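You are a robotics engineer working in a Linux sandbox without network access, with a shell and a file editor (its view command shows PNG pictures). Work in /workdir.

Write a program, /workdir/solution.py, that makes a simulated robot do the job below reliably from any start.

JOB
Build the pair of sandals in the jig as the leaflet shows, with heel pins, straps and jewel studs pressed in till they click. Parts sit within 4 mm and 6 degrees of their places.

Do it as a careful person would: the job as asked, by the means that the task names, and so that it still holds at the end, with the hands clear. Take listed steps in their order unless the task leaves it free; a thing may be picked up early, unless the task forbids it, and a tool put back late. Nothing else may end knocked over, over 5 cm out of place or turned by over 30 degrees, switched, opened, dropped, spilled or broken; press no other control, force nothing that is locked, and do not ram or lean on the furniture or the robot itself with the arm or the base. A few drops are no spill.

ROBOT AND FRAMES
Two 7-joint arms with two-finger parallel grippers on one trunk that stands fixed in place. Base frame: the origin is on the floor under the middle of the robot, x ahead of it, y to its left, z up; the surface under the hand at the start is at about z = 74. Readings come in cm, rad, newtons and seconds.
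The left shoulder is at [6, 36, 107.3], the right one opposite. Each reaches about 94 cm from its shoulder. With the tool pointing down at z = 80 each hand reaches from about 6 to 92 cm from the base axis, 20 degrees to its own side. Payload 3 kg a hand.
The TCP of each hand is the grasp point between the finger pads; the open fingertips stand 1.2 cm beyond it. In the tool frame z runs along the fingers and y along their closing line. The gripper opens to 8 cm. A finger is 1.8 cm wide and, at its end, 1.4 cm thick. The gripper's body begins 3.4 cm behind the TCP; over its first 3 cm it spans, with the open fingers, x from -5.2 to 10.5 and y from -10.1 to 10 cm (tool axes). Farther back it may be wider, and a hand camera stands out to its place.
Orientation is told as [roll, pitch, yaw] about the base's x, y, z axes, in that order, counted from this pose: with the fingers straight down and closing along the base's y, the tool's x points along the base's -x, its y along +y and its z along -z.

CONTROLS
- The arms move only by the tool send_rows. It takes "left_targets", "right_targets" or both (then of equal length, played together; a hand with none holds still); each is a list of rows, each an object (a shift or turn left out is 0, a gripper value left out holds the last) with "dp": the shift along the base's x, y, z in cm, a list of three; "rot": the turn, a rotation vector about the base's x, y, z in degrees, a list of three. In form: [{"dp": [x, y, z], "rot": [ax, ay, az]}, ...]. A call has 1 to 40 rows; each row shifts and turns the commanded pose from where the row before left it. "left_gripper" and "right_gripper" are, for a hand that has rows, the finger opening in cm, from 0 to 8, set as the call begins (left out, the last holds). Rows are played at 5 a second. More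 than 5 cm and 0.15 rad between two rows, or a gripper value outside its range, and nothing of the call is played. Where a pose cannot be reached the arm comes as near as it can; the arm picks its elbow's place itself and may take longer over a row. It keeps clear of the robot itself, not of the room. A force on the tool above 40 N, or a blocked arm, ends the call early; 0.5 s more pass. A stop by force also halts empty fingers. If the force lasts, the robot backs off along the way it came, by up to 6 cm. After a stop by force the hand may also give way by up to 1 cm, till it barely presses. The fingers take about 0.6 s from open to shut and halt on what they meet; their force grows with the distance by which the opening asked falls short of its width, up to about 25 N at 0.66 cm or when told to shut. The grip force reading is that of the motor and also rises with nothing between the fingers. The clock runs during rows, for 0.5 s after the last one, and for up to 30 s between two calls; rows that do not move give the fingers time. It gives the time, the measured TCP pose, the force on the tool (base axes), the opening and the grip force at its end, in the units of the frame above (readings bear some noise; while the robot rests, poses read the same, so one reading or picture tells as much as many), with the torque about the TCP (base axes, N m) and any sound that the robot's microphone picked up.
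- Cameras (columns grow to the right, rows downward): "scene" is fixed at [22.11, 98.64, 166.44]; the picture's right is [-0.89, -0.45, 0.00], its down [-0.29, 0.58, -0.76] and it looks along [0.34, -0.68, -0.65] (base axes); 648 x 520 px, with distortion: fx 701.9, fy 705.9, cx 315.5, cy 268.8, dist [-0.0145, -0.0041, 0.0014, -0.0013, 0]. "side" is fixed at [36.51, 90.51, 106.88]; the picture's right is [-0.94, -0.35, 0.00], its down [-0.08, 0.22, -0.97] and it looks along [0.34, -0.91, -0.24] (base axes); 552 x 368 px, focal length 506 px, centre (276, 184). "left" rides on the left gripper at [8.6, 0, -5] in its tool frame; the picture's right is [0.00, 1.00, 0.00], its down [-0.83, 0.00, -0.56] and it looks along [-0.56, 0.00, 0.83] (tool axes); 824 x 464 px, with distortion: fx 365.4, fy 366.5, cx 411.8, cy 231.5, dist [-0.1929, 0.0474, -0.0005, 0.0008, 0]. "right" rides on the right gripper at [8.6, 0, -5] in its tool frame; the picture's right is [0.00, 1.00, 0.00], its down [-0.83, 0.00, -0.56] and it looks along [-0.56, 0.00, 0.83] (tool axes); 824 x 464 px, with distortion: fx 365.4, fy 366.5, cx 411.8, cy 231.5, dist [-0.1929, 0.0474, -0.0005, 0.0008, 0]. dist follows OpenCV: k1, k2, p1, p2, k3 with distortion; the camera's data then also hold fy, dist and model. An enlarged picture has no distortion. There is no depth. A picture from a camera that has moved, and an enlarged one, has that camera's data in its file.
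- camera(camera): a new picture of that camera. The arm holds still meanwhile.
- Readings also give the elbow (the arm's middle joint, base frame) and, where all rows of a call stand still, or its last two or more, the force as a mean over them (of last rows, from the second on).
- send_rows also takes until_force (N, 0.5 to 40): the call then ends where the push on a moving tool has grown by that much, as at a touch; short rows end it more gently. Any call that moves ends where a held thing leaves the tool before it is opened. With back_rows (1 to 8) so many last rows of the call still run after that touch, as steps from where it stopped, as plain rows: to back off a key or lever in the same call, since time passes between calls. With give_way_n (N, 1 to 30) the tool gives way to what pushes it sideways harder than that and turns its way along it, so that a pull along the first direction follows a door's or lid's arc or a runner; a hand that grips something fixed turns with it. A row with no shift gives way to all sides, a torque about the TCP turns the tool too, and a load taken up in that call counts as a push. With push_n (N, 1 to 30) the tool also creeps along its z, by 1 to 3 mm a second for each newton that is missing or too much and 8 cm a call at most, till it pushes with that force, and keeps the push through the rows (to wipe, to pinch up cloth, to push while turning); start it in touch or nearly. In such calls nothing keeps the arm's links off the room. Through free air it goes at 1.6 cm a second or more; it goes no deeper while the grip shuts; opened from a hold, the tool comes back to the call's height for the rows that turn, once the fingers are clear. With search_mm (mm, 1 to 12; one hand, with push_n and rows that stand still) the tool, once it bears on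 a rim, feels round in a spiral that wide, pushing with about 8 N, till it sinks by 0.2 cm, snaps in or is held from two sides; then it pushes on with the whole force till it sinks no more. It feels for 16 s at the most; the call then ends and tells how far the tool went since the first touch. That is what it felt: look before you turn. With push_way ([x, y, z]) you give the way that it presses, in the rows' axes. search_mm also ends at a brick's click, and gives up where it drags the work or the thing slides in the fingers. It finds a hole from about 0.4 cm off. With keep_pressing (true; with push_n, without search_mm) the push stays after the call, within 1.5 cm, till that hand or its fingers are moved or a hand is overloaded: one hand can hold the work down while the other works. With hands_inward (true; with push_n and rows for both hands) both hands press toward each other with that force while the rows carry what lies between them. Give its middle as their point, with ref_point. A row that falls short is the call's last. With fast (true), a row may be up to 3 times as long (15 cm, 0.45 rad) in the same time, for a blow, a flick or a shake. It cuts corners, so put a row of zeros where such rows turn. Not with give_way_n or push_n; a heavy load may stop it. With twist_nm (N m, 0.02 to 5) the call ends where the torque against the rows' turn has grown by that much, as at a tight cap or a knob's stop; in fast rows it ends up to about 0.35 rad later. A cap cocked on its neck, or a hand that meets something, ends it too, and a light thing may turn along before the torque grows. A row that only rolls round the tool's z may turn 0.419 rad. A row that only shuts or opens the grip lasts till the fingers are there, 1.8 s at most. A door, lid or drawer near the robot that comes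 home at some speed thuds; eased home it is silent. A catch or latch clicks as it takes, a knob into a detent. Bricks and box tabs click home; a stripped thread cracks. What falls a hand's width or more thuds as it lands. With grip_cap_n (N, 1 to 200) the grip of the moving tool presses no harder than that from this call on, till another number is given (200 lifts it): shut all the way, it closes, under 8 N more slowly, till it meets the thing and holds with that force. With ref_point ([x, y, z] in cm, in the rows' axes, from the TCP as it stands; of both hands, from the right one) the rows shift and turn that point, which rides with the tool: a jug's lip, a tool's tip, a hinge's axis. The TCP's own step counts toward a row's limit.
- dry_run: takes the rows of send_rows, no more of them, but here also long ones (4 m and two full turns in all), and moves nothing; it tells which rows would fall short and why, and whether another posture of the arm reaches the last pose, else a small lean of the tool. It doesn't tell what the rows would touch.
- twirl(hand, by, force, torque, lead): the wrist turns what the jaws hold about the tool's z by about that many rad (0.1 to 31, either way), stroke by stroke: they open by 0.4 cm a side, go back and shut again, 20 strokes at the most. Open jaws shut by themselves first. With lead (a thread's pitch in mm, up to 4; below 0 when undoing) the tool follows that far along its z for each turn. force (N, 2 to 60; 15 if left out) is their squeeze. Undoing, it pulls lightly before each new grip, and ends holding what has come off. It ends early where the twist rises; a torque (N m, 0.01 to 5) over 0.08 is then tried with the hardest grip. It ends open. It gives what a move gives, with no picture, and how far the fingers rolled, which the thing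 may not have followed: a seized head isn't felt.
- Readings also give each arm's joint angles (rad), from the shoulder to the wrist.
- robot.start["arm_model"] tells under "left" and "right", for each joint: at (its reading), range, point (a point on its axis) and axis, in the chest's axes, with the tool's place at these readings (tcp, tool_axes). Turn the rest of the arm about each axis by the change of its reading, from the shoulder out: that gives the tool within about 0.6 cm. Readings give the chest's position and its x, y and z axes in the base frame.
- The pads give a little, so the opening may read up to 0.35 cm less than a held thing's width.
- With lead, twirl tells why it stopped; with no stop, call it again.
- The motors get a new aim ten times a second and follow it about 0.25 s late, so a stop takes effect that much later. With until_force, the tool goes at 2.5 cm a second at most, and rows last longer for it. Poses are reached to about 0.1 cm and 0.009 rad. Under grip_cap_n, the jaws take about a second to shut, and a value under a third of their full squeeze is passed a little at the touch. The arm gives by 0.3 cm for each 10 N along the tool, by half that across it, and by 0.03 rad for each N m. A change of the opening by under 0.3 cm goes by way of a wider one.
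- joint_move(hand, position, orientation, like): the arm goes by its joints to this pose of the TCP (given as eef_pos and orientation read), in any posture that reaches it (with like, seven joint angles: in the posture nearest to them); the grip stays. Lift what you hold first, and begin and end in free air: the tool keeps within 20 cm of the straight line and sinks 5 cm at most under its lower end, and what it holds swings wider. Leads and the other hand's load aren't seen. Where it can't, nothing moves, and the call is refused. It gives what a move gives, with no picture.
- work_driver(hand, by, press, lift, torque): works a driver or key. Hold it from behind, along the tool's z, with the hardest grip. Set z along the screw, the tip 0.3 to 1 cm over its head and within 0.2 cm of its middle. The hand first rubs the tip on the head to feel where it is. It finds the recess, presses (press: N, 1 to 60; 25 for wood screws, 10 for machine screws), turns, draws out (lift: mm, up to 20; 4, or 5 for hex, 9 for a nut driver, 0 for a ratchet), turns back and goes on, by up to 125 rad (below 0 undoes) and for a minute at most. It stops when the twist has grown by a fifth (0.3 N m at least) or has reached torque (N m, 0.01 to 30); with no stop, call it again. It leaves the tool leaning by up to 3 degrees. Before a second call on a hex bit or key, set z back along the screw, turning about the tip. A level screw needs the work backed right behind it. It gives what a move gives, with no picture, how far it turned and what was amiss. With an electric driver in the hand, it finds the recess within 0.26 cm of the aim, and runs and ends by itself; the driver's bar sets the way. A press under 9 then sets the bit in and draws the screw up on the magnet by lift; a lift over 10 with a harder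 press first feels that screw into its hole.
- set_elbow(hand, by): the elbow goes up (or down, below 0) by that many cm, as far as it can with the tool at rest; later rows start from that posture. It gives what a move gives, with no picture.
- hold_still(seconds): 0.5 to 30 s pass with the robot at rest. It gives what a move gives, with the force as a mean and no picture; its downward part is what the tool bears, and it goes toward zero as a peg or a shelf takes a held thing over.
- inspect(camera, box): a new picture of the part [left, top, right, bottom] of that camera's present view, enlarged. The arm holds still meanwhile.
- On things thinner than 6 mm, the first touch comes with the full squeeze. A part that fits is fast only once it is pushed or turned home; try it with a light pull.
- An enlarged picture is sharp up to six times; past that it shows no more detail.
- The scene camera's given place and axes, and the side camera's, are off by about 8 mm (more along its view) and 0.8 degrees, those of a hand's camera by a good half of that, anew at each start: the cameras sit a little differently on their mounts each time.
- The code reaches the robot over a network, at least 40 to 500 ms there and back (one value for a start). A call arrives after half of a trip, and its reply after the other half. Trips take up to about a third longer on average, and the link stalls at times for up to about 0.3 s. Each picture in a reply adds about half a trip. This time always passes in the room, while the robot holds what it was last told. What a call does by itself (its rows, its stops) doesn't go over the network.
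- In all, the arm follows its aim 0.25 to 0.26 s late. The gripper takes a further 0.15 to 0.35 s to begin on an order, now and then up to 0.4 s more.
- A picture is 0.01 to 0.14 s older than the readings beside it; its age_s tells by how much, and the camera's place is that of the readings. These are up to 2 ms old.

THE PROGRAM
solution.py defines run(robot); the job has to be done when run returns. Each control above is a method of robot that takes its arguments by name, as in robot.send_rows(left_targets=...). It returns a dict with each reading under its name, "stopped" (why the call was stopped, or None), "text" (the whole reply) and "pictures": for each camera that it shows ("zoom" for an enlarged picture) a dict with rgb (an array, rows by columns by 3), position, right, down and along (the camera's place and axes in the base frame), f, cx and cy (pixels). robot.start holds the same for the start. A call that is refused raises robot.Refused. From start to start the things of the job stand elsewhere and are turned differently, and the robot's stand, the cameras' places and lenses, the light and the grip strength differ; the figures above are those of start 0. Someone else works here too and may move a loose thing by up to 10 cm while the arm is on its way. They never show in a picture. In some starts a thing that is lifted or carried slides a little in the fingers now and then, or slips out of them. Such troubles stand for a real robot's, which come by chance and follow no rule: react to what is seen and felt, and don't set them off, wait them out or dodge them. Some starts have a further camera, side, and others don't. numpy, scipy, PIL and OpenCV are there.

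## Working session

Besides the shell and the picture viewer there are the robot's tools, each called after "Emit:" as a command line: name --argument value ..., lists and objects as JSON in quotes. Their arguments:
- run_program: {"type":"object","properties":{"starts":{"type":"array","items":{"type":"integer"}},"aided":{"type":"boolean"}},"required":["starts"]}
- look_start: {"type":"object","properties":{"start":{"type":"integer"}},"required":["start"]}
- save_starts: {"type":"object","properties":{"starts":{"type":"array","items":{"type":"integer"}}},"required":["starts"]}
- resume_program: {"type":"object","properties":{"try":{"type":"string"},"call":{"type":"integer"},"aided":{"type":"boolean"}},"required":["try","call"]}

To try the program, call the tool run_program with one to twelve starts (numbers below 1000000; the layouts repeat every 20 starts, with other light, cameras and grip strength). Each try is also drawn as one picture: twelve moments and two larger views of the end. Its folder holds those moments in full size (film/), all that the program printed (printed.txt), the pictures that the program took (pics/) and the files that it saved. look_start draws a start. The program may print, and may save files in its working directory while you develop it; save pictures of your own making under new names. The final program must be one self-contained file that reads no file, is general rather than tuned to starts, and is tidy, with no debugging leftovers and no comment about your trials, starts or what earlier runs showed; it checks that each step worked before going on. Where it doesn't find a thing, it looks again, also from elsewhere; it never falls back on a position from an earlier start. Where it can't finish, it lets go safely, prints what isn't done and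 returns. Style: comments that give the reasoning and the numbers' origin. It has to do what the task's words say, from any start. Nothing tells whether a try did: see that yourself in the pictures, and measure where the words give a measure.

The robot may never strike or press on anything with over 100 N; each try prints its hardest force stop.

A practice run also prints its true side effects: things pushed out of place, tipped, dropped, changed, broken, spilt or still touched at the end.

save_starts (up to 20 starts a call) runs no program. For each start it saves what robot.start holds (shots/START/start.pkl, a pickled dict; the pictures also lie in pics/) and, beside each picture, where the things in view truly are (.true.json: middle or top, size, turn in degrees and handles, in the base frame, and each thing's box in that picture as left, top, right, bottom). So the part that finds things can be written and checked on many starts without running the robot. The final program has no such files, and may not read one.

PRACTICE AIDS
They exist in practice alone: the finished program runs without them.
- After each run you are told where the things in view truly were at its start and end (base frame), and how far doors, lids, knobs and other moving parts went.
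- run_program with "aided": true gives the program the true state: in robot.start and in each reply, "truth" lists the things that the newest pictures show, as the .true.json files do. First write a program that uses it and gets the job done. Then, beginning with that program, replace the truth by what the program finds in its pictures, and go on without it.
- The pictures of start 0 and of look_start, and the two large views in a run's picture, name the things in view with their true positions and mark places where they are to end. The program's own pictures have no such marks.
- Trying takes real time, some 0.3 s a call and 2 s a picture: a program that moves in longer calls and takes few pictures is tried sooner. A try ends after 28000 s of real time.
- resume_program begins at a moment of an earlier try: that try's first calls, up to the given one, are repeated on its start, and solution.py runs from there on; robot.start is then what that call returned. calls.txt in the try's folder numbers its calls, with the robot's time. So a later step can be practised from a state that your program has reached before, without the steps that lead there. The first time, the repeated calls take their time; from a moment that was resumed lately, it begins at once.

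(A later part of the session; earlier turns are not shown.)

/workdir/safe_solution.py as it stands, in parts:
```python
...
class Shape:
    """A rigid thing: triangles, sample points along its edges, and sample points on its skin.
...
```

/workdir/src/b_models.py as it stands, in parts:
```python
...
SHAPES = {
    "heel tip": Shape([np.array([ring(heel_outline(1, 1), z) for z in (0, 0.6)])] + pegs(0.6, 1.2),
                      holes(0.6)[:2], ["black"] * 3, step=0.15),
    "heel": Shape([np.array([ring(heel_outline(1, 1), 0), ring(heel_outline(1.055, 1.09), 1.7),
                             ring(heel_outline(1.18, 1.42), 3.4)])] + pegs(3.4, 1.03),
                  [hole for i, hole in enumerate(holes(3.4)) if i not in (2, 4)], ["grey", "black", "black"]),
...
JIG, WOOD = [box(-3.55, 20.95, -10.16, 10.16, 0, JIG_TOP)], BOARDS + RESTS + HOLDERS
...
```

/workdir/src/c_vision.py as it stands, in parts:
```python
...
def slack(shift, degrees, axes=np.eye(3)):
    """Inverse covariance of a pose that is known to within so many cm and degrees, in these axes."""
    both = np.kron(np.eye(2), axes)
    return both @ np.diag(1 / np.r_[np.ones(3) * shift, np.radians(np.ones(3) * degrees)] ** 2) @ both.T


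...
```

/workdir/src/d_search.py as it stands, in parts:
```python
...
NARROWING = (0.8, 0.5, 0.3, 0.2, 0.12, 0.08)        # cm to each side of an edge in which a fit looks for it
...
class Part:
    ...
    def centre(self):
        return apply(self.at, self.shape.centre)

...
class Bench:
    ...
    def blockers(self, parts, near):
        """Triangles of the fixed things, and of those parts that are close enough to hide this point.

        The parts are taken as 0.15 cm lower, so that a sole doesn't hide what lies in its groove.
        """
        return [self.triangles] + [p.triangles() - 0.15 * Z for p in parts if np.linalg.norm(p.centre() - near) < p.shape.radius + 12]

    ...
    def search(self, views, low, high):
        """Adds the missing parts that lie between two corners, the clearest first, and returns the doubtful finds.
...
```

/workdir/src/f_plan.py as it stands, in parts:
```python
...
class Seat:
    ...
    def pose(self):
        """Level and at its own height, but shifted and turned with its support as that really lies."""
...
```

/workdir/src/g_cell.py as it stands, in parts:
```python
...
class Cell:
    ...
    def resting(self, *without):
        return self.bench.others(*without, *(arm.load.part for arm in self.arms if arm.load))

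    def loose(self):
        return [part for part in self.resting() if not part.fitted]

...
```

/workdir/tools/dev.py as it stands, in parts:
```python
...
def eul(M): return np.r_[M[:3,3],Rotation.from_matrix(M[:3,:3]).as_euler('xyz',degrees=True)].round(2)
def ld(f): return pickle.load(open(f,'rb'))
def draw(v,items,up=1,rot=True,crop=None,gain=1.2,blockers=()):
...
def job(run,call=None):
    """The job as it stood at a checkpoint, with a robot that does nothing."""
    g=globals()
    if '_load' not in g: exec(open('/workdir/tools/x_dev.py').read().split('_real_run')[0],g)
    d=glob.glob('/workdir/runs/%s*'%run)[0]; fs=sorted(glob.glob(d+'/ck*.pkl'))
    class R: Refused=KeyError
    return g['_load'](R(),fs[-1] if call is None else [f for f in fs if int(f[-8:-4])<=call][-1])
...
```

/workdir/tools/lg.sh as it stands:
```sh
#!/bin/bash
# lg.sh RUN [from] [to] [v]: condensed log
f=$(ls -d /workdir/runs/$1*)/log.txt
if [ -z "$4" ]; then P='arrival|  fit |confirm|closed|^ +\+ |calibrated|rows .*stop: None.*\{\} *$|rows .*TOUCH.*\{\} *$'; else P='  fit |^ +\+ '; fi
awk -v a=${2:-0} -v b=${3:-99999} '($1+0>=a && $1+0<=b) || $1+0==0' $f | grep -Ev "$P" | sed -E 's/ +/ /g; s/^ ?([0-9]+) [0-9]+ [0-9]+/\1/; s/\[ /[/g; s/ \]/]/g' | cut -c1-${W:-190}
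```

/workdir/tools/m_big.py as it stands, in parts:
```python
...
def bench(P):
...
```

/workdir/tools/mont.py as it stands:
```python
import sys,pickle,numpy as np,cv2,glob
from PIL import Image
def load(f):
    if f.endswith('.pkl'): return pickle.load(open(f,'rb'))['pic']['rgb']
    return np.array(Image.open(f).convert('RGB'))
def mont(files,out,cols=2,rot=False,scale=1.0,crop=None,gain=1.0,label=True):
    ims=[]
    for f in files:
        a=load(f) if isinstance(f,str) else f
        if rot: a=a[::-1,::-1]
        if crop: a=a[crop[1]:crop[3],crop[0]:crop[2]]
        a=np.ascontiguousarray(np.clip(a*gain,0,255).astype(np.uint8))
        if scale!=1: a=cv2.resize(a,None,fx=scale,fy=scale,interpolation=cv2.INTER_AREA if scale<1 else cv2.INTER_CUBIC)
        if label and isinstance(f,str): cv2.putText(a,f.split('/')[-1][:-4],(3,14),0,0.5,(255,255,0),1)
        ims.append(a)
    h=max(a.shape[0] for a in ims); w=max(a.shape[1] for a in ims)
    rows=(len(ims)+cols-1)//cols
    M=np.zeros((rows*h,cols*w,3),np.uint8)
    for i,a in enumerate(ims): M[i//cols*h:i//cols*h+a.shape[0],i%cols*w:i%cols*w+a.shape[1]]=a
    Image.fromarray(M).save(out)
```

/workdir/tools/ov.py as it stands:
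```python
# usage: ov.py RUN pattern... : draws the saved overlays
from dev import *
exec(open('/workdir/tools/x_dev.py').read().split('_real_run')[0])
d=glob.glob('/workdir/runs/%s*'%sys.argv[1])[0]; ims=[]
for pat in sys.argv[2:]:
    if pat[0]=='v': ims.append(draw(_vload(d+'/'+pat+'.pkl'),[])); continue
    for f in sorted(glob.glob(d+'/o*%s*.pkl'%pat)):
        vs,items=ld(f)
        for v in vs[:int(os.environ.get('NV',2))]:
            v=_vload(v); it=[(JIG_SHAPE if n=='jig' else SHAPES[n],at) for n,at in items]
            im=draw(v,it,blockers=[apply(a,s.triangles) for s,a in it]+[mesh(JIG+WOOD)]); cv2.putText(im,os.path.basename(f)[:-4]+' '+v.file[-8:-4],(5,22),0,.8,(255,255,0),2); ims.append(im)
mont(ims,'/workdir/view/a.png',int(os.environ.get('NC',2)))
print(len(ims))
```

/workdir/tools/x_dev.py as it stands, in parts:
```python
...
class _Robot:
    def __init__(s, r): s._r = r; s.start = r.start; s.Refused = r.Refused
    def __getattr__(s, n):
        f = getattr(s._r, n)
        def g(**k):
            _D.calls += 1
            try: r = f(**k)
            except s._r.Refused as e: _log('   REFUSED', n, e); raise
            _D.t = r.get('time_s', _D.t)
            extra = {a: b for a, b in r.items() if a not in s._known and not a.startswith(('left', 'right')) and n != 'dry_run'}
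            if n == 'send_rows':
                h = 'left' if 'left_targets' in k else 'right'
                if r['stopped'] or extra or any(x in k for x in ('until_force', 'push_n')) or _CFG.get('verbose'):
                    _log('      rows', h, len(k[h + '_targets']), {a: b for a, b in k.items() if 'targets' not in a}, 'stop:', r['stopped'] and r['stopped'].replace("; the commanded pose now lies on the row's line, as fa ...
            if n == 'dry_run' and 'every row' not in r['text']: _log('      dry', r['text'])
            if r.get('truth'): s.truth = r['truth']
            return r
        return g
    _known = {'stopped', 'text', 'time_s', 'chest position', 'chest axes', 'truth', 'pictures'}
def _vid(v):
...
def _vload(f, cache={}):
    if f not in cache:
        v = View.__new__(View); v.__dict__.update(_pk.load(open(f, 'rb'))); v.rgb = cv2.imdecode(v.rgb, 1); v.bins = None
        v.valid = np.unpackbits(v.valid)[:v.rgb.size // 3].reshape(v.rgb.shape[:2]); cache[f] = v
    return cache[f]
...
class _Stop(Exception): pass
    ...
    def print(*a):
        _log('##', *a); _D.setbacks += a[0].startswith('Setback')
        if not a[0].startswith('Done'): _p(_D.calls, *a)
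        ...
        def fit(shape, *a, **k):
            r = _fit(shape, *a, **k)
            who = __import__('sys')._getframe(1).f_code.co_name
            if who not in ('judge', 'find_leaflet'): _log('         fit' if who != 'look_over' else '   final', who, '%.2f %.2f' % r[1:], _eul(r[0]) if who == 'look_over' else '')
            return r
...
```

```bash
cd /workdir; sed -i "s/_known = {'stopped',/_known = {'stops so far', 'stopped',/" tools/x_dev.py; L() { W=${W:-170} tools/lg.sh "$@" | grep -v "^left_\|^$"; }; L 023_start63 294 313; echo; L 023_start63 705 735; echo; L 023_start58 140 160; echo; L 023_start58 262 330 | grep -v " load "
```

```text
294 PLAN shank [19.11 22.13 2.31 179.95 32.07 76.88] -> shank of the left sandal 5.3 l w1.5/2.5 th144 lean3 yaw76 c0.2 | r w1.5/2.5 th0 lean0 yaw-179 c1.0 HANDOVER [-7. 0
304 load 0.98 [-0.09 0. 0.02] [0.19 0.03 -0.17] ['v091']
308 load 0.65 [-0.01 0.02 -0.11] [-0.02 -4.13 0.48] ['v092', 'v093']
312 ## Setback: the hand met something on its way to the shank

706 load 0.90 [0.02 -0.01 -0.] [-0.04 0.35 -0.33] ['v185', 'v186']
706 support [0.09 -5.03 5.4 -0.07 -0.13 0.52] part [16.27 -4.93 4.44 0.18 0.59 -178.97]
708 rows left 12 {'until_force': 5} stop: None F [-0.8, -1.1, 1.2] op 6.11 {'heard': 'snap'} 
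708 let go at [15.88 -4.84 1.97 0.17 -0.2 -179.36]
712 seat [0.12 0.08] [15.94 -4.83 1.95 0.43 0.51 -179.24] wanted [15.99 -4.89 1.9 0. 0. 0.52]
712 ## Done: low strap of the right sandal
715 PLAN stud [-0.64 39.21 0.67 0.01 -0.01 2.4] -> stud of the left sandal 2.2 l w2.0/3.0 th8 lean8 yaw77 c0.7 | l w2.0/3.0 th8 lean8 yaw15 c0.6 
717 ## Setback: the stud doesn't lie as it did
721 examined stud [-0.64 39.21 0.67 0.01 -0.01 2.4] 0.00 -> stud [-0.64 39.21 0.66 0.01 -0. 2.34] 0.98 True ['v189', 'v190', 'v191']
722 PLAN stud [-0.64 39.21 0.66 0.01 -0. 2.34] -> stud of the left sandal 3.7 l w2.0/3.0 th8 lean8 yaw77 c2.2 | l w2.0/3.0 th8 lean8 yaw15 c0.6 
724 ## Setback: the stud doesn't lie as it did
728 examined stud [-0.64 39.21 0.66 0.01 -0. 2.34] 0.00 -> stud [-0.63 39.22 0.66 0.01 0. -5.28] 0.99 True ['v192', 'v193', 'v194']
729 PLAN stud [-0.63 39.22 0.66 0.01 0. -5.28] -> stud of the left sandal 5.2 l w2.0/3.0 th8 lean8 yaw-80 c3.7 | l w2.0/3.0 th8 lean8 yaw-44 c0.6 

140 let go at [-8.87 -16.72 0.03 0.24 -0.27 90.26]
146 examined heel tip [-8.86 -16.72 0. 0. -0. 90.26] 0.00 -> heel tip [-8.87 -16.7 0.08 -0.06 -0.03 91.11] 0.96 True ['v047', 'v048', 'v049']
148 PLAN heel tip [-8.87 -16.7 0.08 -0.06 -0.03 91.11] -> heel tip of the left sandal 1.1 r w3.0/4.0 th8 lean9 yaw-178 c0.0 | r w3.0/4.0 th8 lean8 yaw90 c0.4 
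150 ## Setback: the heel tip doesn't lie as it did
156 search [-25.62 -33.76] [7.89 -0.25] ['v051', 'v052', 'v053'] 
156 examined heel tip [-8.87 -16.7 0.08 -0.06 -0.03 91.11] 0.00 -> heel tip [-8.87 -16.7 0.08 -0.06 -0.03 91.11] 0.00 False ['v051', 'v052', 'v053']
157 PLAN heel tip [-16.38 -18.21 0.12 -0.07 -0.02 88.98] -> heel tip of the left sandal 0.9 r w3.0/4.0 th0 lean0 yaw178 c0.2 | r w3.0/4.0 th0 lean0 yaw90 c0.2 

263 seat [0.05 0.1] [0.06 -5.04 1.49 -0.29 -0. -0.12] wanted [0.03 -5. 1.4 0. 0. -0.09]
263 ## Done: heel of the right sandal
265 PLAN left sole [-0.01 16.49 5.04 0. 0.15 0.02] -> left sole of the left sandal 1.6 l w5.4/6.4 th0 lean0 yaw-175 c0.0 | l w5.4/6.4 th0 lean0 yaw-175 c0.0 
278 support [0.06 5.02 1.45 -0.01 0.03 0.71] part [-0.01 4.83 7.4 0.28 0.42 0.04]
284 support [0.08 5.02 1.44 0.05 0.01 0.67] part [0.34 5. 7.63 -0.26 0.53 0.29]
290 support [0.08 5.03 1.44 0.09 0.01 0.49] part [0.11 5.15 7.51 0.1 0.51 -0.2]
296 support [0.11 5.04 1.44 0.12 0. 0.57] part [0.32 5. 7.5 0.16 0.31 -0.25]
303 support [0.11 5.04 1.43 0.14 -0.02 0.49] part [0.28 4.94 7.51 0.02 0.31 0.39]
307 ## Setback: the left sole won't go in
312 let go at [-12.98 -1.38 2.3 -0.09 -17.63 -90.12]
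318 examined left sole [-12.98 -1.37 1.75 0. -17.32 -90.15] 0.00 -> left sole [-12.93 -1.61 1.44 -0.23 -13.98 -89.89] 0.95 True ['v093', 'v094', 'v095']
319 PLAN left sole [-12.93 -1.61 1.44 -0.23 -13.98 -89.89] -> left sole of the left sandal 1.5 l w5.6/6.6 th0 lean13 yaw-89 c0.4 | l w5.6/6.6 th0 lean0 yaw0 c0.6 
```

```bash
cd /workdir; L() { W=${W:-170} tools/lg.sh "$@" | grep -v "^left_\|^$"; }; L 023_start68 468 500; echo; L 023_start68 620 700 | grep -v " load "
```

```text
468 seat [0.11 -0.] [-0.05 -5.08 5.87 0.43 -0.71 30.19] wanted [0.05 -5.03 5.9 0. 0. -0.1]
468 ## Done: pin of the right sandal
469 PLAN tall strap [38.42 33.68 0.99 0.02 0.05 110.84] -> tall strap of the left sandal 3.2 l w2.4/3.4 th18 lean17 yaw-159 c1.1 | l w2.4/3.4 th18 lean18 yaw-90 c0.5 
477 load 0.93 [-0. 0.02 -0.] [0.33 -0.56 -0.13] ['v137']
479 dry right hand would fall short: row 4, 5, 6, 7 (row 4: the arm would meet the other arm; short by 6.3 cm and 0.07 rad; no clear posture reaches the last pose from he
480 dry right hand would fall short: row 5, 6, 7 (row 5: the arm would meet the other arm; short by 19.6 cm and 0.332 rad; no clear posture reaches the last pose from her
481 dry right hand would fall short: row 4, 5, 6, 7 (row 4: the arm would meet the other arm; short by 6.6 cm and 0.052 rad; no clear posture reaches the last pose from h
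482 dry right hand would fall short: row 3, 4, 5 (row 3: the arm would meet the other arm; short by 1.3 cm and 0.017 rad; no clear posture reaches the last pose from here
482 ## Setback: the right camera can't get a view
485 let go at [-9.02 44.95 1. -0.01 -0.07 -90.1]
491 examined tall strap [-9.02 44.95 0.92 0. 0. -90.1] 0.00 -> tall strap [-9.02 44.96 0.96 -0. -0.09 -89.92] 0.81 True ['v137', 'v138', 'v139']
492 PLAN tall strap [-9.02 44.96 0.96 -0. -0.09 -89.92] -> tall strap of the left sandal 0.1 l w6.9/7.9 th0 lean0 yaw-89 c0.0 | l w6.9/7.9 th0 lean0 yaw179 c0.0 

627 support [-0.05 -5.01 5.43 0.05 -0.23 -0.38] part [15.78 -5.01 4.42 -0.32 -7.09 -0.02]
630 support [-0.09 -4.98 5.47 0.01 -0.02 -0.52] part [15.85 -5.13 4.45 0.4 -0.55 -0.93]
637 support [-0.14 -5. 5.51 0.08 0.1 -0.43] part [15.5 -5.08 4.4 0.49 0.35 -0.87]
645 support [-0.1 -4.96 5.5 0.08 0.07 -0.54] part [15.59 -5.02 4.37 -0.5 -0.33 -0.42]
653 support [-0.19 -5. 5.52 0.1 0.15 -0.48] part [15.55 -5.05 4.38 -0.19 -0.33 -0.38]
659 ## Setback: the low strap won't go in
663 let go at [-8.9 -16.98 1.09 -0.1 0. 0.12]
666 UNWIND right [1.64 0.54 -2.19 2.55 0.53 0.99 -0.93] [12.02 -23.38 136.71]
667 unwound [-0.38 -0.32 -0.14 2.57 -0.06 0.88 -0.48] [3.84 -36.53 139.8] [-0.02 -0.02 -0.03 -0.11 0.23 -0.23] None time_s: 1226.5
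673 examined low strap [-8.9 -16.97 0.92 -0. 0. 0.12] 0.00 -> low strap [-9.13 -16.89 1.01 -0.02 -0.01 0.15] 0.87 True ['v177', 'v178', 'v179']
674 UNWIND right [-1.39 -0.46 0.84 2.55 0.43 0.95 -0.86] [10.41 -26.02 138.13]
675 unwound [-0.4 -0.31 -0.13 2.57 -0.04 0.89 -0.5] [3.72 -36.27 139.88] [0.01 0.03 0.02 0. 0.06 0.12] None time_s: 1249.2
676 PLAN low strap [-9.13 -16.89 1.01 -0.02 -0.01 0.15] -> low strap of the right sandal 1.1 l w6.2/7.2 th8 lean9 yaw-179 c0.1 | l w6.2/7.2 th8 lean8 yaw0 c0.3 
688 support [-0.18 -5.03 5.54 -0.06 0.01 -0.29] part [15.67 -5.08 4.41 0.11 0.46 179.4]
690 rows left 12 {'until_force': 5} stop: None F [0.5, 0.8, 1.3] op 6.1 {'heard': 'snap'} 
690 let go at [15.77 -5.09 1.98 -0.03 0.19 179.87]
694 seat [0.03 0.13] [15.74 -5.11 2.01 0.37 0.27 179.59] wanted [15.72 -5.11 1.9 0. 0. -0.29]
694 ## Done: low strap of the right sandal
696 PLAN stud [-9.34 16.7 0.65 0.03 -0.02 0.52] -> stud of the left sandal 1.2 l w2.0/3.0 th0 lean0 yaw15 c0.3 | l w2.0/3.0 th0 lean0 yaw-165 c0.0 
```

```bash
cd /workdir/tools; export OMP_NUM_THREADS=1 PYTHONPATH=$PYTHONPATH:/workdir/tools; L() { W=${W:-150} ./lg.sh "$@" | grep -v "^left_\|^$"; }; L 023_start58 276 308 v | grep -v "rows.*None F.*{} *$" ; NC=2 python ov.py 023_start58 0284_both 0296_both
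```

```text
276 arrival [-0.03 0.21 0.1 -0.15 0.24 0.2]
278 load 0.94 [-0.02 0. -0.07] [0.04 -0.33 -0.05] ['v084', 'v085']
278 support [0.06 5.02 1.45 -0.01 0.03 0.71] part [-0.01 4.83 7.4 0.28 0.42 0.04]
279 arrival [-0.16 -0.1 0.06 0.19 -0.13 -0.1]
280 arrival [0.01 0.01 -0.02 -0.21 0.04 0.36]
281 rows left 13 {'until_force': 5} stop: stopped in row 9 (left hand): TOUCH F [-0.9, 0.4, -0.8] op 5.46 {} 
281 arrival [-0.06 0.07 -0.72 -0.21 0.04 0.36]
282 arrival [0.09 -0.04 -0.05 -0.21 -0.01 -0.27]
284 load 0.89 [-0.01 0.02 -0.08] [-0.04 -0.58 -0.14] ['v086', 'v087']
284 support [0.08 5.02 1.44 0.05 0.01 0.67] part [0.34 5. 7.63 -0.26 0.53 0.29]
285 arrival [-0.25 0.01 -0. 0.1 -0.12 -0.32]
286 arrival [0.04 -0. 0.02 0.03 -0.12 0.14]
287 rows left 13 {'until_force': 5} stop: stopped in row 6 (left hand): TOUCH F [-0.6, -0.1, -0.1] op 5.46 {} 
287 arrival [0.13 0.05 -1.02 0.03 -0.01 0.14]
288 arrival [-0.17 -0.08 0.01 0.03 -0.12 0.14]
290 load 0.94 [0.07 -0. -0.06] [0.04 -0.42 -0.] ['v088', 'v089']
290 support [0.08 5.03 1.44 0.09 0.01 0.49] part [0.11 5.15 7.51 0.1 0.51 -0.2]
291 arrival [-0.13 0.03 -0.03 -0.21 0.26 -0.33]
292 arrival [-0.03 0.04 0.02 0.3 0.37 0.18]
293 rows left 13 {'until_force': 5} stop: stopped in row 7 (left hand): TOUCH F [-1.5, -0.3, -0.3] op 5.44 {} 
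293 arrival [-0.05 0.03 -0.8 0.07 -0.09 0.12]
294 arrival [0.07 0.09 0. 0.07 -0.09 0.12]
296 load 0.94 [0.02 0. -0.02] [0.01 -0.23 -0.02] ['v090', 'v091']
296 support [0.11 5.04 1.44 0.12 0. 0.57] part [0.32 5. 7.5 0.16 0.31 -0.25]
297 arrival [-0.07 0. -0. 0.03 0.04 -0.27]
298 arrival [-0.04 -0.09 0.05 0.02 -0.02 0.07]
299 arrival [0. 0.04 -0.03 0.02 0.09 0.19]
300 rows left 13 {'until_force': 5} stop: stopped in row 7 (left hand): TOUCH F [-0.1, 0.6, 0.1] op 5.44 {} 
300 arrival [-0.04 0.02 -0.83 0.02 -0.02 0.19]
301 arrival [-0. 0.03 -0.03 0.03 -0.02 -0.39]
303 load 0.91 [-0.03 0.02 -0.06] [0.02 -0.31 -0.15] ['v092', 'v093']
303 support [0.11 5.04 1.43 0.14 -0.02 0.49] part [0.28 4.94 7.51 0.02 0.31 0.39]
304 arrival [-0.19 -0.03 -0.01 -0.18 0.02 -0.08]
305 arrival [0.02 -0.06 0.01 -0.18 0.14 -0.08]
306 rows left 13 {'until_force': 5} stop: stopped in row 7 (left hand): TOUCH F [-1.3, 0.0, -0.2] op 5.44 {} 
306 arrival [-0. 0.07 -0.95 -0.18 0.14 -0.08]
307 arrival [0.09 -0.01 0.01 0.03 -0.33 0.43]
307 ## Setback: the left sole won't go in
4
```

View /workdir/view/a.png

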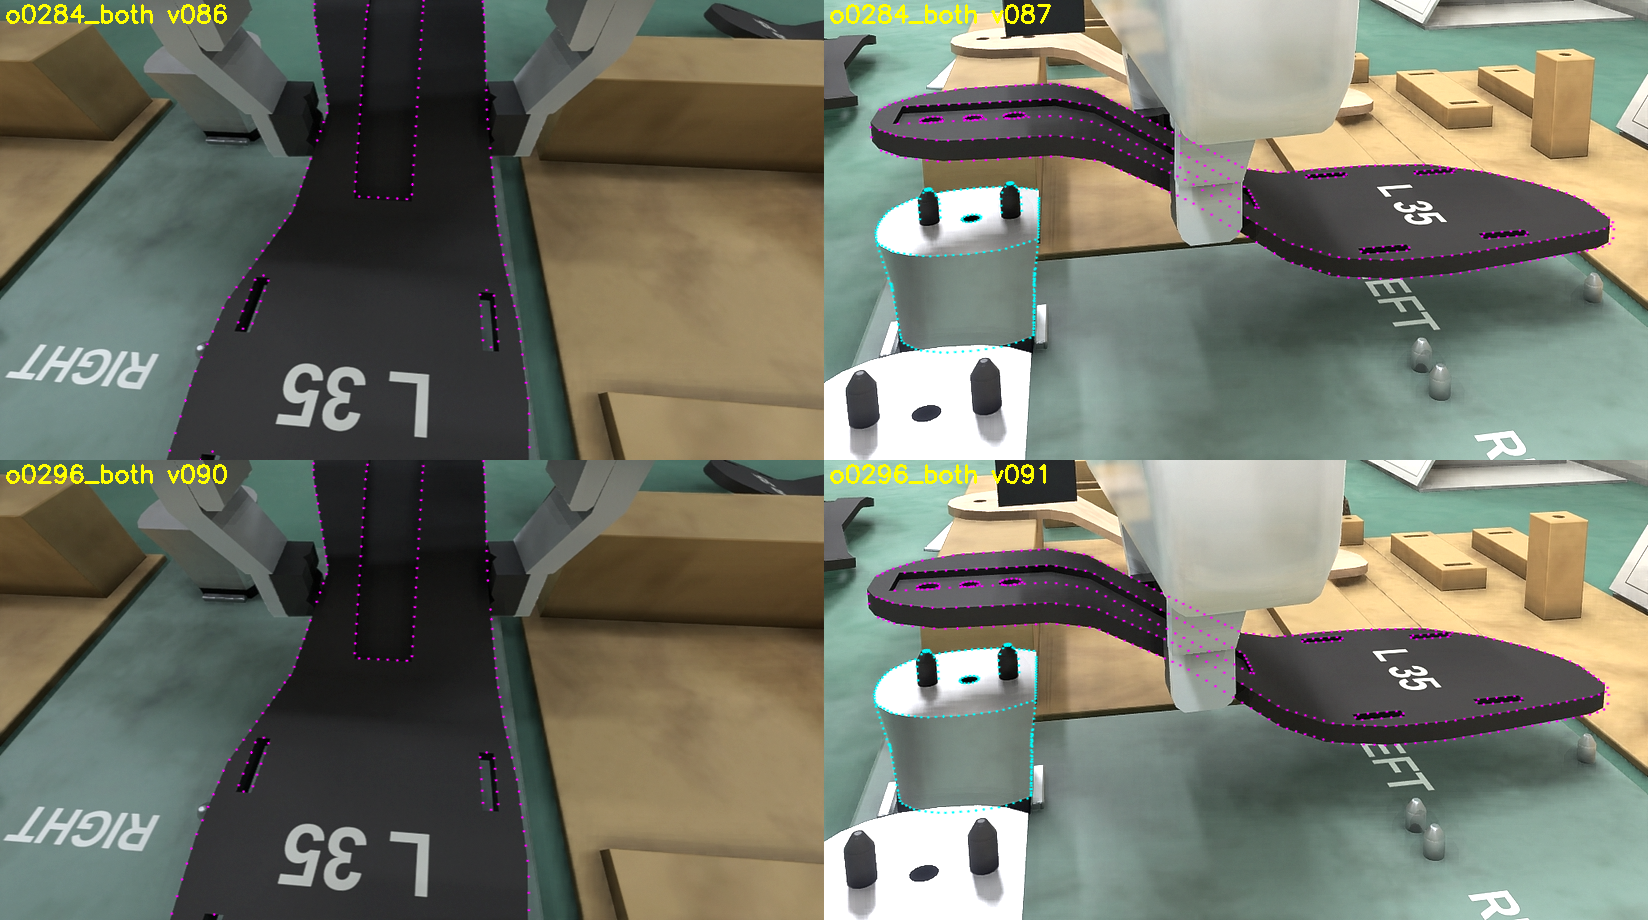

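```bash
cd /workdir/tools; cat > st_ins.py <<'E'
import re,glob,sys,collections
S=collections.defaultdict(list)
for f in sorted(sum([glob.glob('/workdir/runs/%s*/log.txt'%p) for p in sys.argv[1:]],[])):
    cur=None; last=''
    for l in open(f):
        m=re.search(r'PLAN (.+?) \[.*-> (.+?) (\d+\.\d) .*\| (\w) w([\d.]+)/\S+ th(\d+) lean(\d+) yaw(-?\d+)',l)
        if m:
            cur=None
            if m[2]!='None': cur=dict(n=re.sub('left |right ','',m[1]),w=m[5],yaw=int(m[8]),tries=0,touch=[],run=f.split('/')[3][4:]+'@'+l.split()[0],end='',sup=0); S[cur['n']].append(cur)
        if cur:
            if ' support ' in l: cur['sup']=1
            if cur['sup'] and 'until_force' in l and re.search(r'rows \w+ (\d+)',l) and int(re.search(r'rows \w+ (\d+)',l)[1])>=5 and 'let' not in cur: cur['tries']+=1
            if 'let go' in l: cur['let']=1
            if 'push_n' in l: cur['press']=1
            if '## ' in l: cur['end']='' if 'Done' in l else l.split('Setback:')[-1].strip()[-22:]; cur=None
for n,L in S.items():
    print(n,len(L),'first time',sum(c['tries']==1 and not c['end'] for c in L),'pressed',sum('press' in c for c in L))
    for c in L:
        if c['tries']>1 or c['end']: print('     ',c['run'],'w',c['w'],'yaw',c['yaw'],'tries',c['tries'],c['end'])
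    print('   by grip',dict(collections.Counter((c['w'],int(round(abs(c['yaw'])/90)*90)) for c in L)))
E
python st_ins.py 022 023 017
```

```text
heel tip 28 first time 15 pressed 1
      start45@159 w 3.0 yaw -90 tries 2 
      start48@123 w 3.0 yaw 90 tries 3 
      start50@103 w 0.6 yaw -50 tries 4 
      start52@152 w 3.0 yaw -90 tries 4 
      start52@193 w 3.0 yaw -90 tries 2 
      start57@163 w 3.0 yaw -90 tries 2 
      start58@148 w 3.0 yaw 90 tries 0  doesn't lie as it did
      start58@157 w 3.0 yaw 90 tries 2 
      start58@185 w 3.0 yaw 90 tries 2 
      start65@136 w 3.0 yaw -90 tries 2 
      start65@157 w 0.6 yaw -25 tries 2 
      start71@138 w 0.6 yaw -25 tries 2 sn't down in its place
      start71@184 w 3.0 yaw -90 tries 2 
   by grip {('0.6', 90): 5, ('0.6', 180): 2, ('0.6', 0): 8, ('3.0', 90): 13}
heel 27 first time 20 pressed 0
      start42@178 w 5.6 yaw 44 tries 0  doesn't lie as it did
      start42@187 w 5.1 yaw 0 tries 2 
      start42@216 w 5.6 yaw 45 tries 3 
      start50@159 w 5.6 yaw -45 tries 3 
      start50@196 w 4.7 yaw 90 tries 2 
      start57@215 w 5.1 yaw 179 tries 2 
      start63@209 w 5.6 yaw -44 tries 2 
   by grip {('5.6', 0): 6, ('5.1', 0): 2, ('5.3', 0): 9, ('5.6', 90): 2, ('5.1', 180): 2, ('5.3', 180): 3, ('4.7', 90): 2, ('5.6', 180): 1}
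sole 27 first time 19 pressed 0
      start42@249 w 5.4 yaw -176 tries 2 
      start45@271 w 5.6 yaw 0 tries 2 
      start57@272 w 5.4 yaw 175 tries 4 
      start58@265 w 5.4 yaw -175 tries 5  left sole won't go in
      start58@319 w 5.6 yaw 0 tries 5 
      start58@372 w 5.6 yaw -179 tries 4 
      start65@240 w 5.4 yaw -175 tries 2 
      start71@284 w 5.4 yaw 175 tries 2 
   by grip {('5.4', 180): 18, ('5.6', 180): 6, ('5.6', 0): 3}
shank 28 first time 19 pressed 0
      start42@472 w 1.5 yaw 179 tries 2 
      start48@370 w 1.5 yaw 0 tries 2 
      start52@379 w 1.5 yaw 179 tries 2 
      start58@451 w 1.5 yaw 179 tries 2 
      start63@294 w 1.5 yaw -179 tries 0 n its way to the shank
      start65@353 w 1.5 yaw 0 tries 0 n its way to the shank
      start65@363 w 1.5 yaw 179 tries 0 n its way to the shank
      start71@313 w 1.5 yaw -179 tries 0 d out of the left hand
   by grip {('1.5', 180): 21, ('1.5', 0): 7}
footbed 24 first time 20 pressed 1
      start45@365 w 5.5 yaw -179 tries 0 d out of the left hand
      start45@415 w 5.5 yaw 179 tries 2 
      start54@336 w 5.5 yaw -179 tries 0 d out of the left hand
      start57@395 w 5.5 yaw 0 tries 2 
   by grip {('5.5', 180): 15, ('5.5', 0): 9}
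pin 23 first time 15 pressed 21
      start42@558 w 3.4 yaw 59 tries 2 
      start42@631 w 3.4 yaw -179 tries 2 
      start45@439 w 3.4 yaw 179 tries 2 
      start45@497 w 3.4 yaw -150 tries 2  lies beside its place
      start45@526 w 3.4 yaw 179 tries 0  doesn't lie as it did
      start48@438 w 3.4 yaw -179 tries 2 
      start48@495 w 3.4 yaw 60 tries 2 
      start57@518 w 3.4 yaw -164 tries 2 
   by grip {('3.4', 90): 5, ('3.4', 180): 16, ('3.4', 0): 2}
tall strap 22 first time 19 pressed 7
      start48@529 w 2.4 yaw -89 tries 0 d out of the left hand
      start52@558 w 6.9 yaw 179 tries 2 
      start68@469 w 2.4 yaw -90 tries 0 amera can't get a view
   by grip {('6.9', 0): 4, ('6.9', 180): 10, ('2.4', 90): 8}
low strap 22 first time 16 pressed 10
      start48@653 w 6.2 yaw -179 tries 0  arrive (out of reach)
      start57@690 w 6.2 yaw -179 tries 0  out of the right hand
      start57@725 w 6.2 yaw -179 tries 2 
      start58@734 w 6.2 yaw 0 tries 2 
      start65@701 w 6.2 yaw 0 tries 0  doesn't lie as it did
      start68@612 w 6.2 yaw 0 tries 4  low strap won't go in
   by grip {('6.2', 0): 16, ('6.2', 180): 5, ('1.8', 90): 1}
stud 18 first time 13 pressed 3
      start42@806 w 2.0 yaw -150 tries 2 
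      start58@778 w 2.0 yaw 179 tries 3 
      start58@821 w 2.0 yaw -179 tries 2 
      start63@715 w 2.0 yaw 15 tries 0  doesn't lie as it did
      start63@722 w 2.0 yaw 15 tries 0  doesn't lie as it did
   by grip {('2.0', 180): 10, ('2.0', 0): 6, ('2.0', 90): 2}
```

```bash
cd /workdir/tools; cat > st_h.py <<'E'
import re,glob,sys,collections
import numpy as np
S=collections.defaultdict(list)
for f in sorted(sum([glob.glob('/workdir/runs/%s*/log.txt'%p) for p in sys.argv[1:]],[])):
    cur=None; arm=False
    for l in open(f):
        m=re.search(r'PLAN (.+?) \[.*-> (.+?) (\d+\.\d) ',l)
        if m:
            cur=None
            if m[2]!='None': cur=dict(h=[],sup=0); S[re.sub('left |right ','',m[1])].append(cur)
        if cur:
            if ' support ' in l: cur['sup']=1
            if arm and 'arrival' in l:
                a=[float(x) for x in l.split('[')[1].split(']')[0].split()]; cur['h'].append('%.2f%s'%(-a[2],arm)); arm=False
            if cur['sup'] and 'until_force' in l and int(re.search(r'rows \w+ (\d+)',l)[1])>=5 and 'let' not in cur: arm='t' if 'TOUCH' in l else ' '
            if 'let go' in l: cur['let']=1
            if 'push_n' in l and 'P' not in cur['h']: cur['h'].append('P')
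            if '## ' in l: cur=None
for n,L in S.items():
    print(n,' | '.join(' '.join(c['h']) for c in L if len(c['h'])>1 and (n!='pin' or len(c['h'])>2)))
E
python st_h.py 022 023 017
```

```text
heel tip 0.38t 0.08t | 0.38t 0.37t 0.09t | -0.16  0.38t 0.38t 0.09  | 0.42t 0.44t 0.40t 0.14t | 0.32t 0.10t | 0.44t 0.16  | 0.36t 0.10t | 0.22t 0.05  | -0.25  0.10t | 0.45t 0.14t | 0.41t 0.22t P | 0.36t 0.12 
heel 0.99t 0.09  | -0.14  1.02t 0.11t | 0.91t 0.90t 0.08  | -0.09  0.12t | 1.06t 0.04  | 0.94t 0.06 
sole 1.01t 0.30t | 0.79t 0.07  | 0.76t 0.76t 0.79t 0.31t | 0.72t 1.02t 0.80t 0.83t 0.95t | 0.82t 0.96t 1.10t 1.12t 0.09t | 0.75t 0.85t 0.85t 0.03  | 0.87t 0.11t | -0.08  0.09t
shank -0.07  0.16  | -0.04  0.07  | 0.00  0.06  | -0.17  0.02 
footbed -0.10  0.13  | 0.02  P | -0.29  0.05 
pin 1.80t 0.57  P | 1.55t 0.82t P | 1.94t 1.35t P | 1.60t 1.00t P | 2.08t 1.39t P | -0.03  -0.11  P
tall strap 0.18  P | 0.13  P | 0.74t 0.12t | 0.21  P | 0.17  P | 0.18  P | 0.20t P | 0.07  P
low strap 0.14  P | 0.11  P | 0.17  P | 0.17  P | 0.18  P | 0.73t 0.15  P | 0.88t 0.29t P | 0.18  P | 0.15  P | 0.22t P | 0.73t 0.77t 0.47t 0.77t
stud -0.09  0.07  | 0.15t P | 0.05  P | 0.55t 0.58t 0.06  | -0.02  0.08  | 0.05  P
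```

```bash
cd /workdir/tools; export OMP_NUM_THREADS=1 PYTHONPATH=$PYTHONPATH:/workdir/tools; L() { W=${W:-150} ./lg.sh "$@" | grep -v "^left_\|^$"; }; L 023_start63 305 313 v;  awk '$1==717 || $1==724' ../runs/023_start63/log.txt | cut -c1-100; cat > t_c.py <<'E'
from dev import *
import dev
j=job('023_start63',716); d='/workdir/runs/023_start63'
p=[p for p in j.loose() if p.name=='stud' and p.centre()[1]>30][0]
ims=[]
v=dev._vload(d+'/v189.pkl'); bl=j.bench.blockers(j.resting(p),p.centre())
r=fit(p.shape,p.at,[v],NARROWING[2:],slack(.08,1.5),bl); print(r[1:],eul(r[0]),eul(p.at))
r2=fit(p.shape,p.at,[v],NARROWING[1:],slack(.3,1.5),bl); print(r2[1:],eul(r2[0]))
ims.append(draw(v,[(p.shape,p.at)],blockers=bl))
for vs,items in [ld(d+'/o0308_load.pkl')]:
    for f in vs: ims.append(draw(dev._vload(f),[(SHAPES[n],at) for n,at in items]))
mont(ims,'/workdir/view/a.png',2)
E
python t_c.py
```

```text
305 rows left 18 {} stop: None F [-1.4, 0.2, 0.2] op 1.47 {} 
305 arrival [-0.1 0.09 -0.18 -0.26 -0.19 -0.05]
306 rows right 16 {'right_gripper': 2.5} stop: None F [0.4, -1.0, 0.1] op 2.49 {} 
306 arrival [0.25 0.12 0.13 0.37 0.03 -0.19]
308 load 0.65 [-0.01 0.02 -0.11] [-0.02 -4.13 0.48] ['v092', 'v093']
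309 rows right 4 {} stop: None F [1.3, 0.8, 0.6] op 2.49 {} 
309 arrival [-0.19 -0.02 0.17 0.07 0.14 0.08]
310 rows right 10 {'until_force': 5} stop: stopped in row 10 (right hand): TOUCH (hand on the other arm) F [-0.3, -0.9, -0.1] op 2.49 {} 
310 arrival [-0.05 -0.01 -0.19 -0.21 -0.26 0.19]
311 rows right 5 {} stop: None F [0.5, 0.0, -0.1] op 2.49 {} 
311 arrival [-0.1 0.04 0.01 0. 0. 0.]
312 rows right 7 {} stop: None F [-0.1, -0.7, -0.4] op 2.49 {} 
312 arrival [0.06 -0.03 0.1 0.1 -0.13 -0.01]
312 ## Setback: the hand met something on its way to the shank
313 rows left 2 {} stop: None F [-0.6, 0.1, -0.4] op 1.47 {} 
 717 1411 1924          fit confirm 0.20 0.36 
 717 1411 1925 ## Setback: the stud doesn't lie as it did
 724 1431 1950          fit confirm 0.20 0.35 
 724 1431 1950 ## Setback: the stud doesn't lie as it did
(np.float64(0.22974830481325645), np.float64(0.348449582691894)) [-0.63 39.23  0.68 -0.04 -0.02  2.38] [-0.64 39.21  0.67  0.01 -0.01  2.4 ]
(np.float64(0.20005984181800246), np.float64(0.3785941483831098)) [-0.61 39.3   0.74 -0.    0.05  2.3 ]
```

View /workdir/view/a.png

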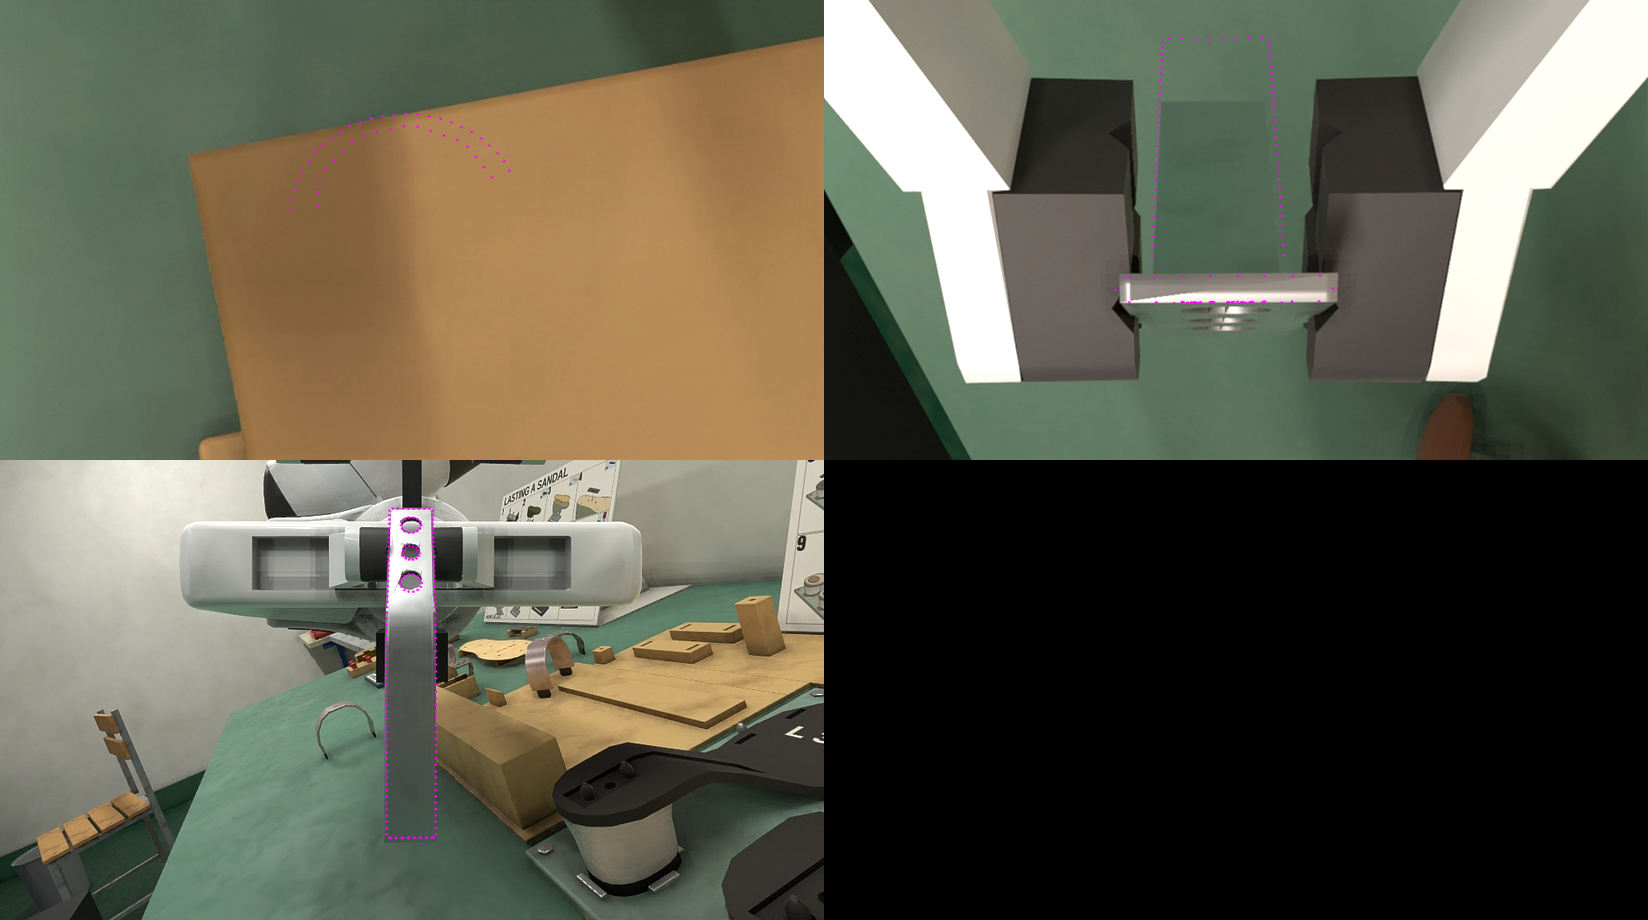

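```bash
cd /workdir/tools; export OMP_NUM_THREADS=1 PYTHONPATH=$PYTHONPATH:/workdir/tools; cat > t_c.py <<'E'
from dev import *
import dev
j=job('023_start63',716); ims=[]
for r,n in (('63',189),('63',190),('63',191),('65',100),('65',101),('65',103)):
    v=dev._vload('/workdir/runs/023_start%s/v%03d.pkl'%(r,n)); ims.append(draw(v,[(Shape(WOOD,step=.15),pose())]))
mont(ims,'/workdir/view/a.png',2)
E
python t_c.py
```

```text
(no output)
```

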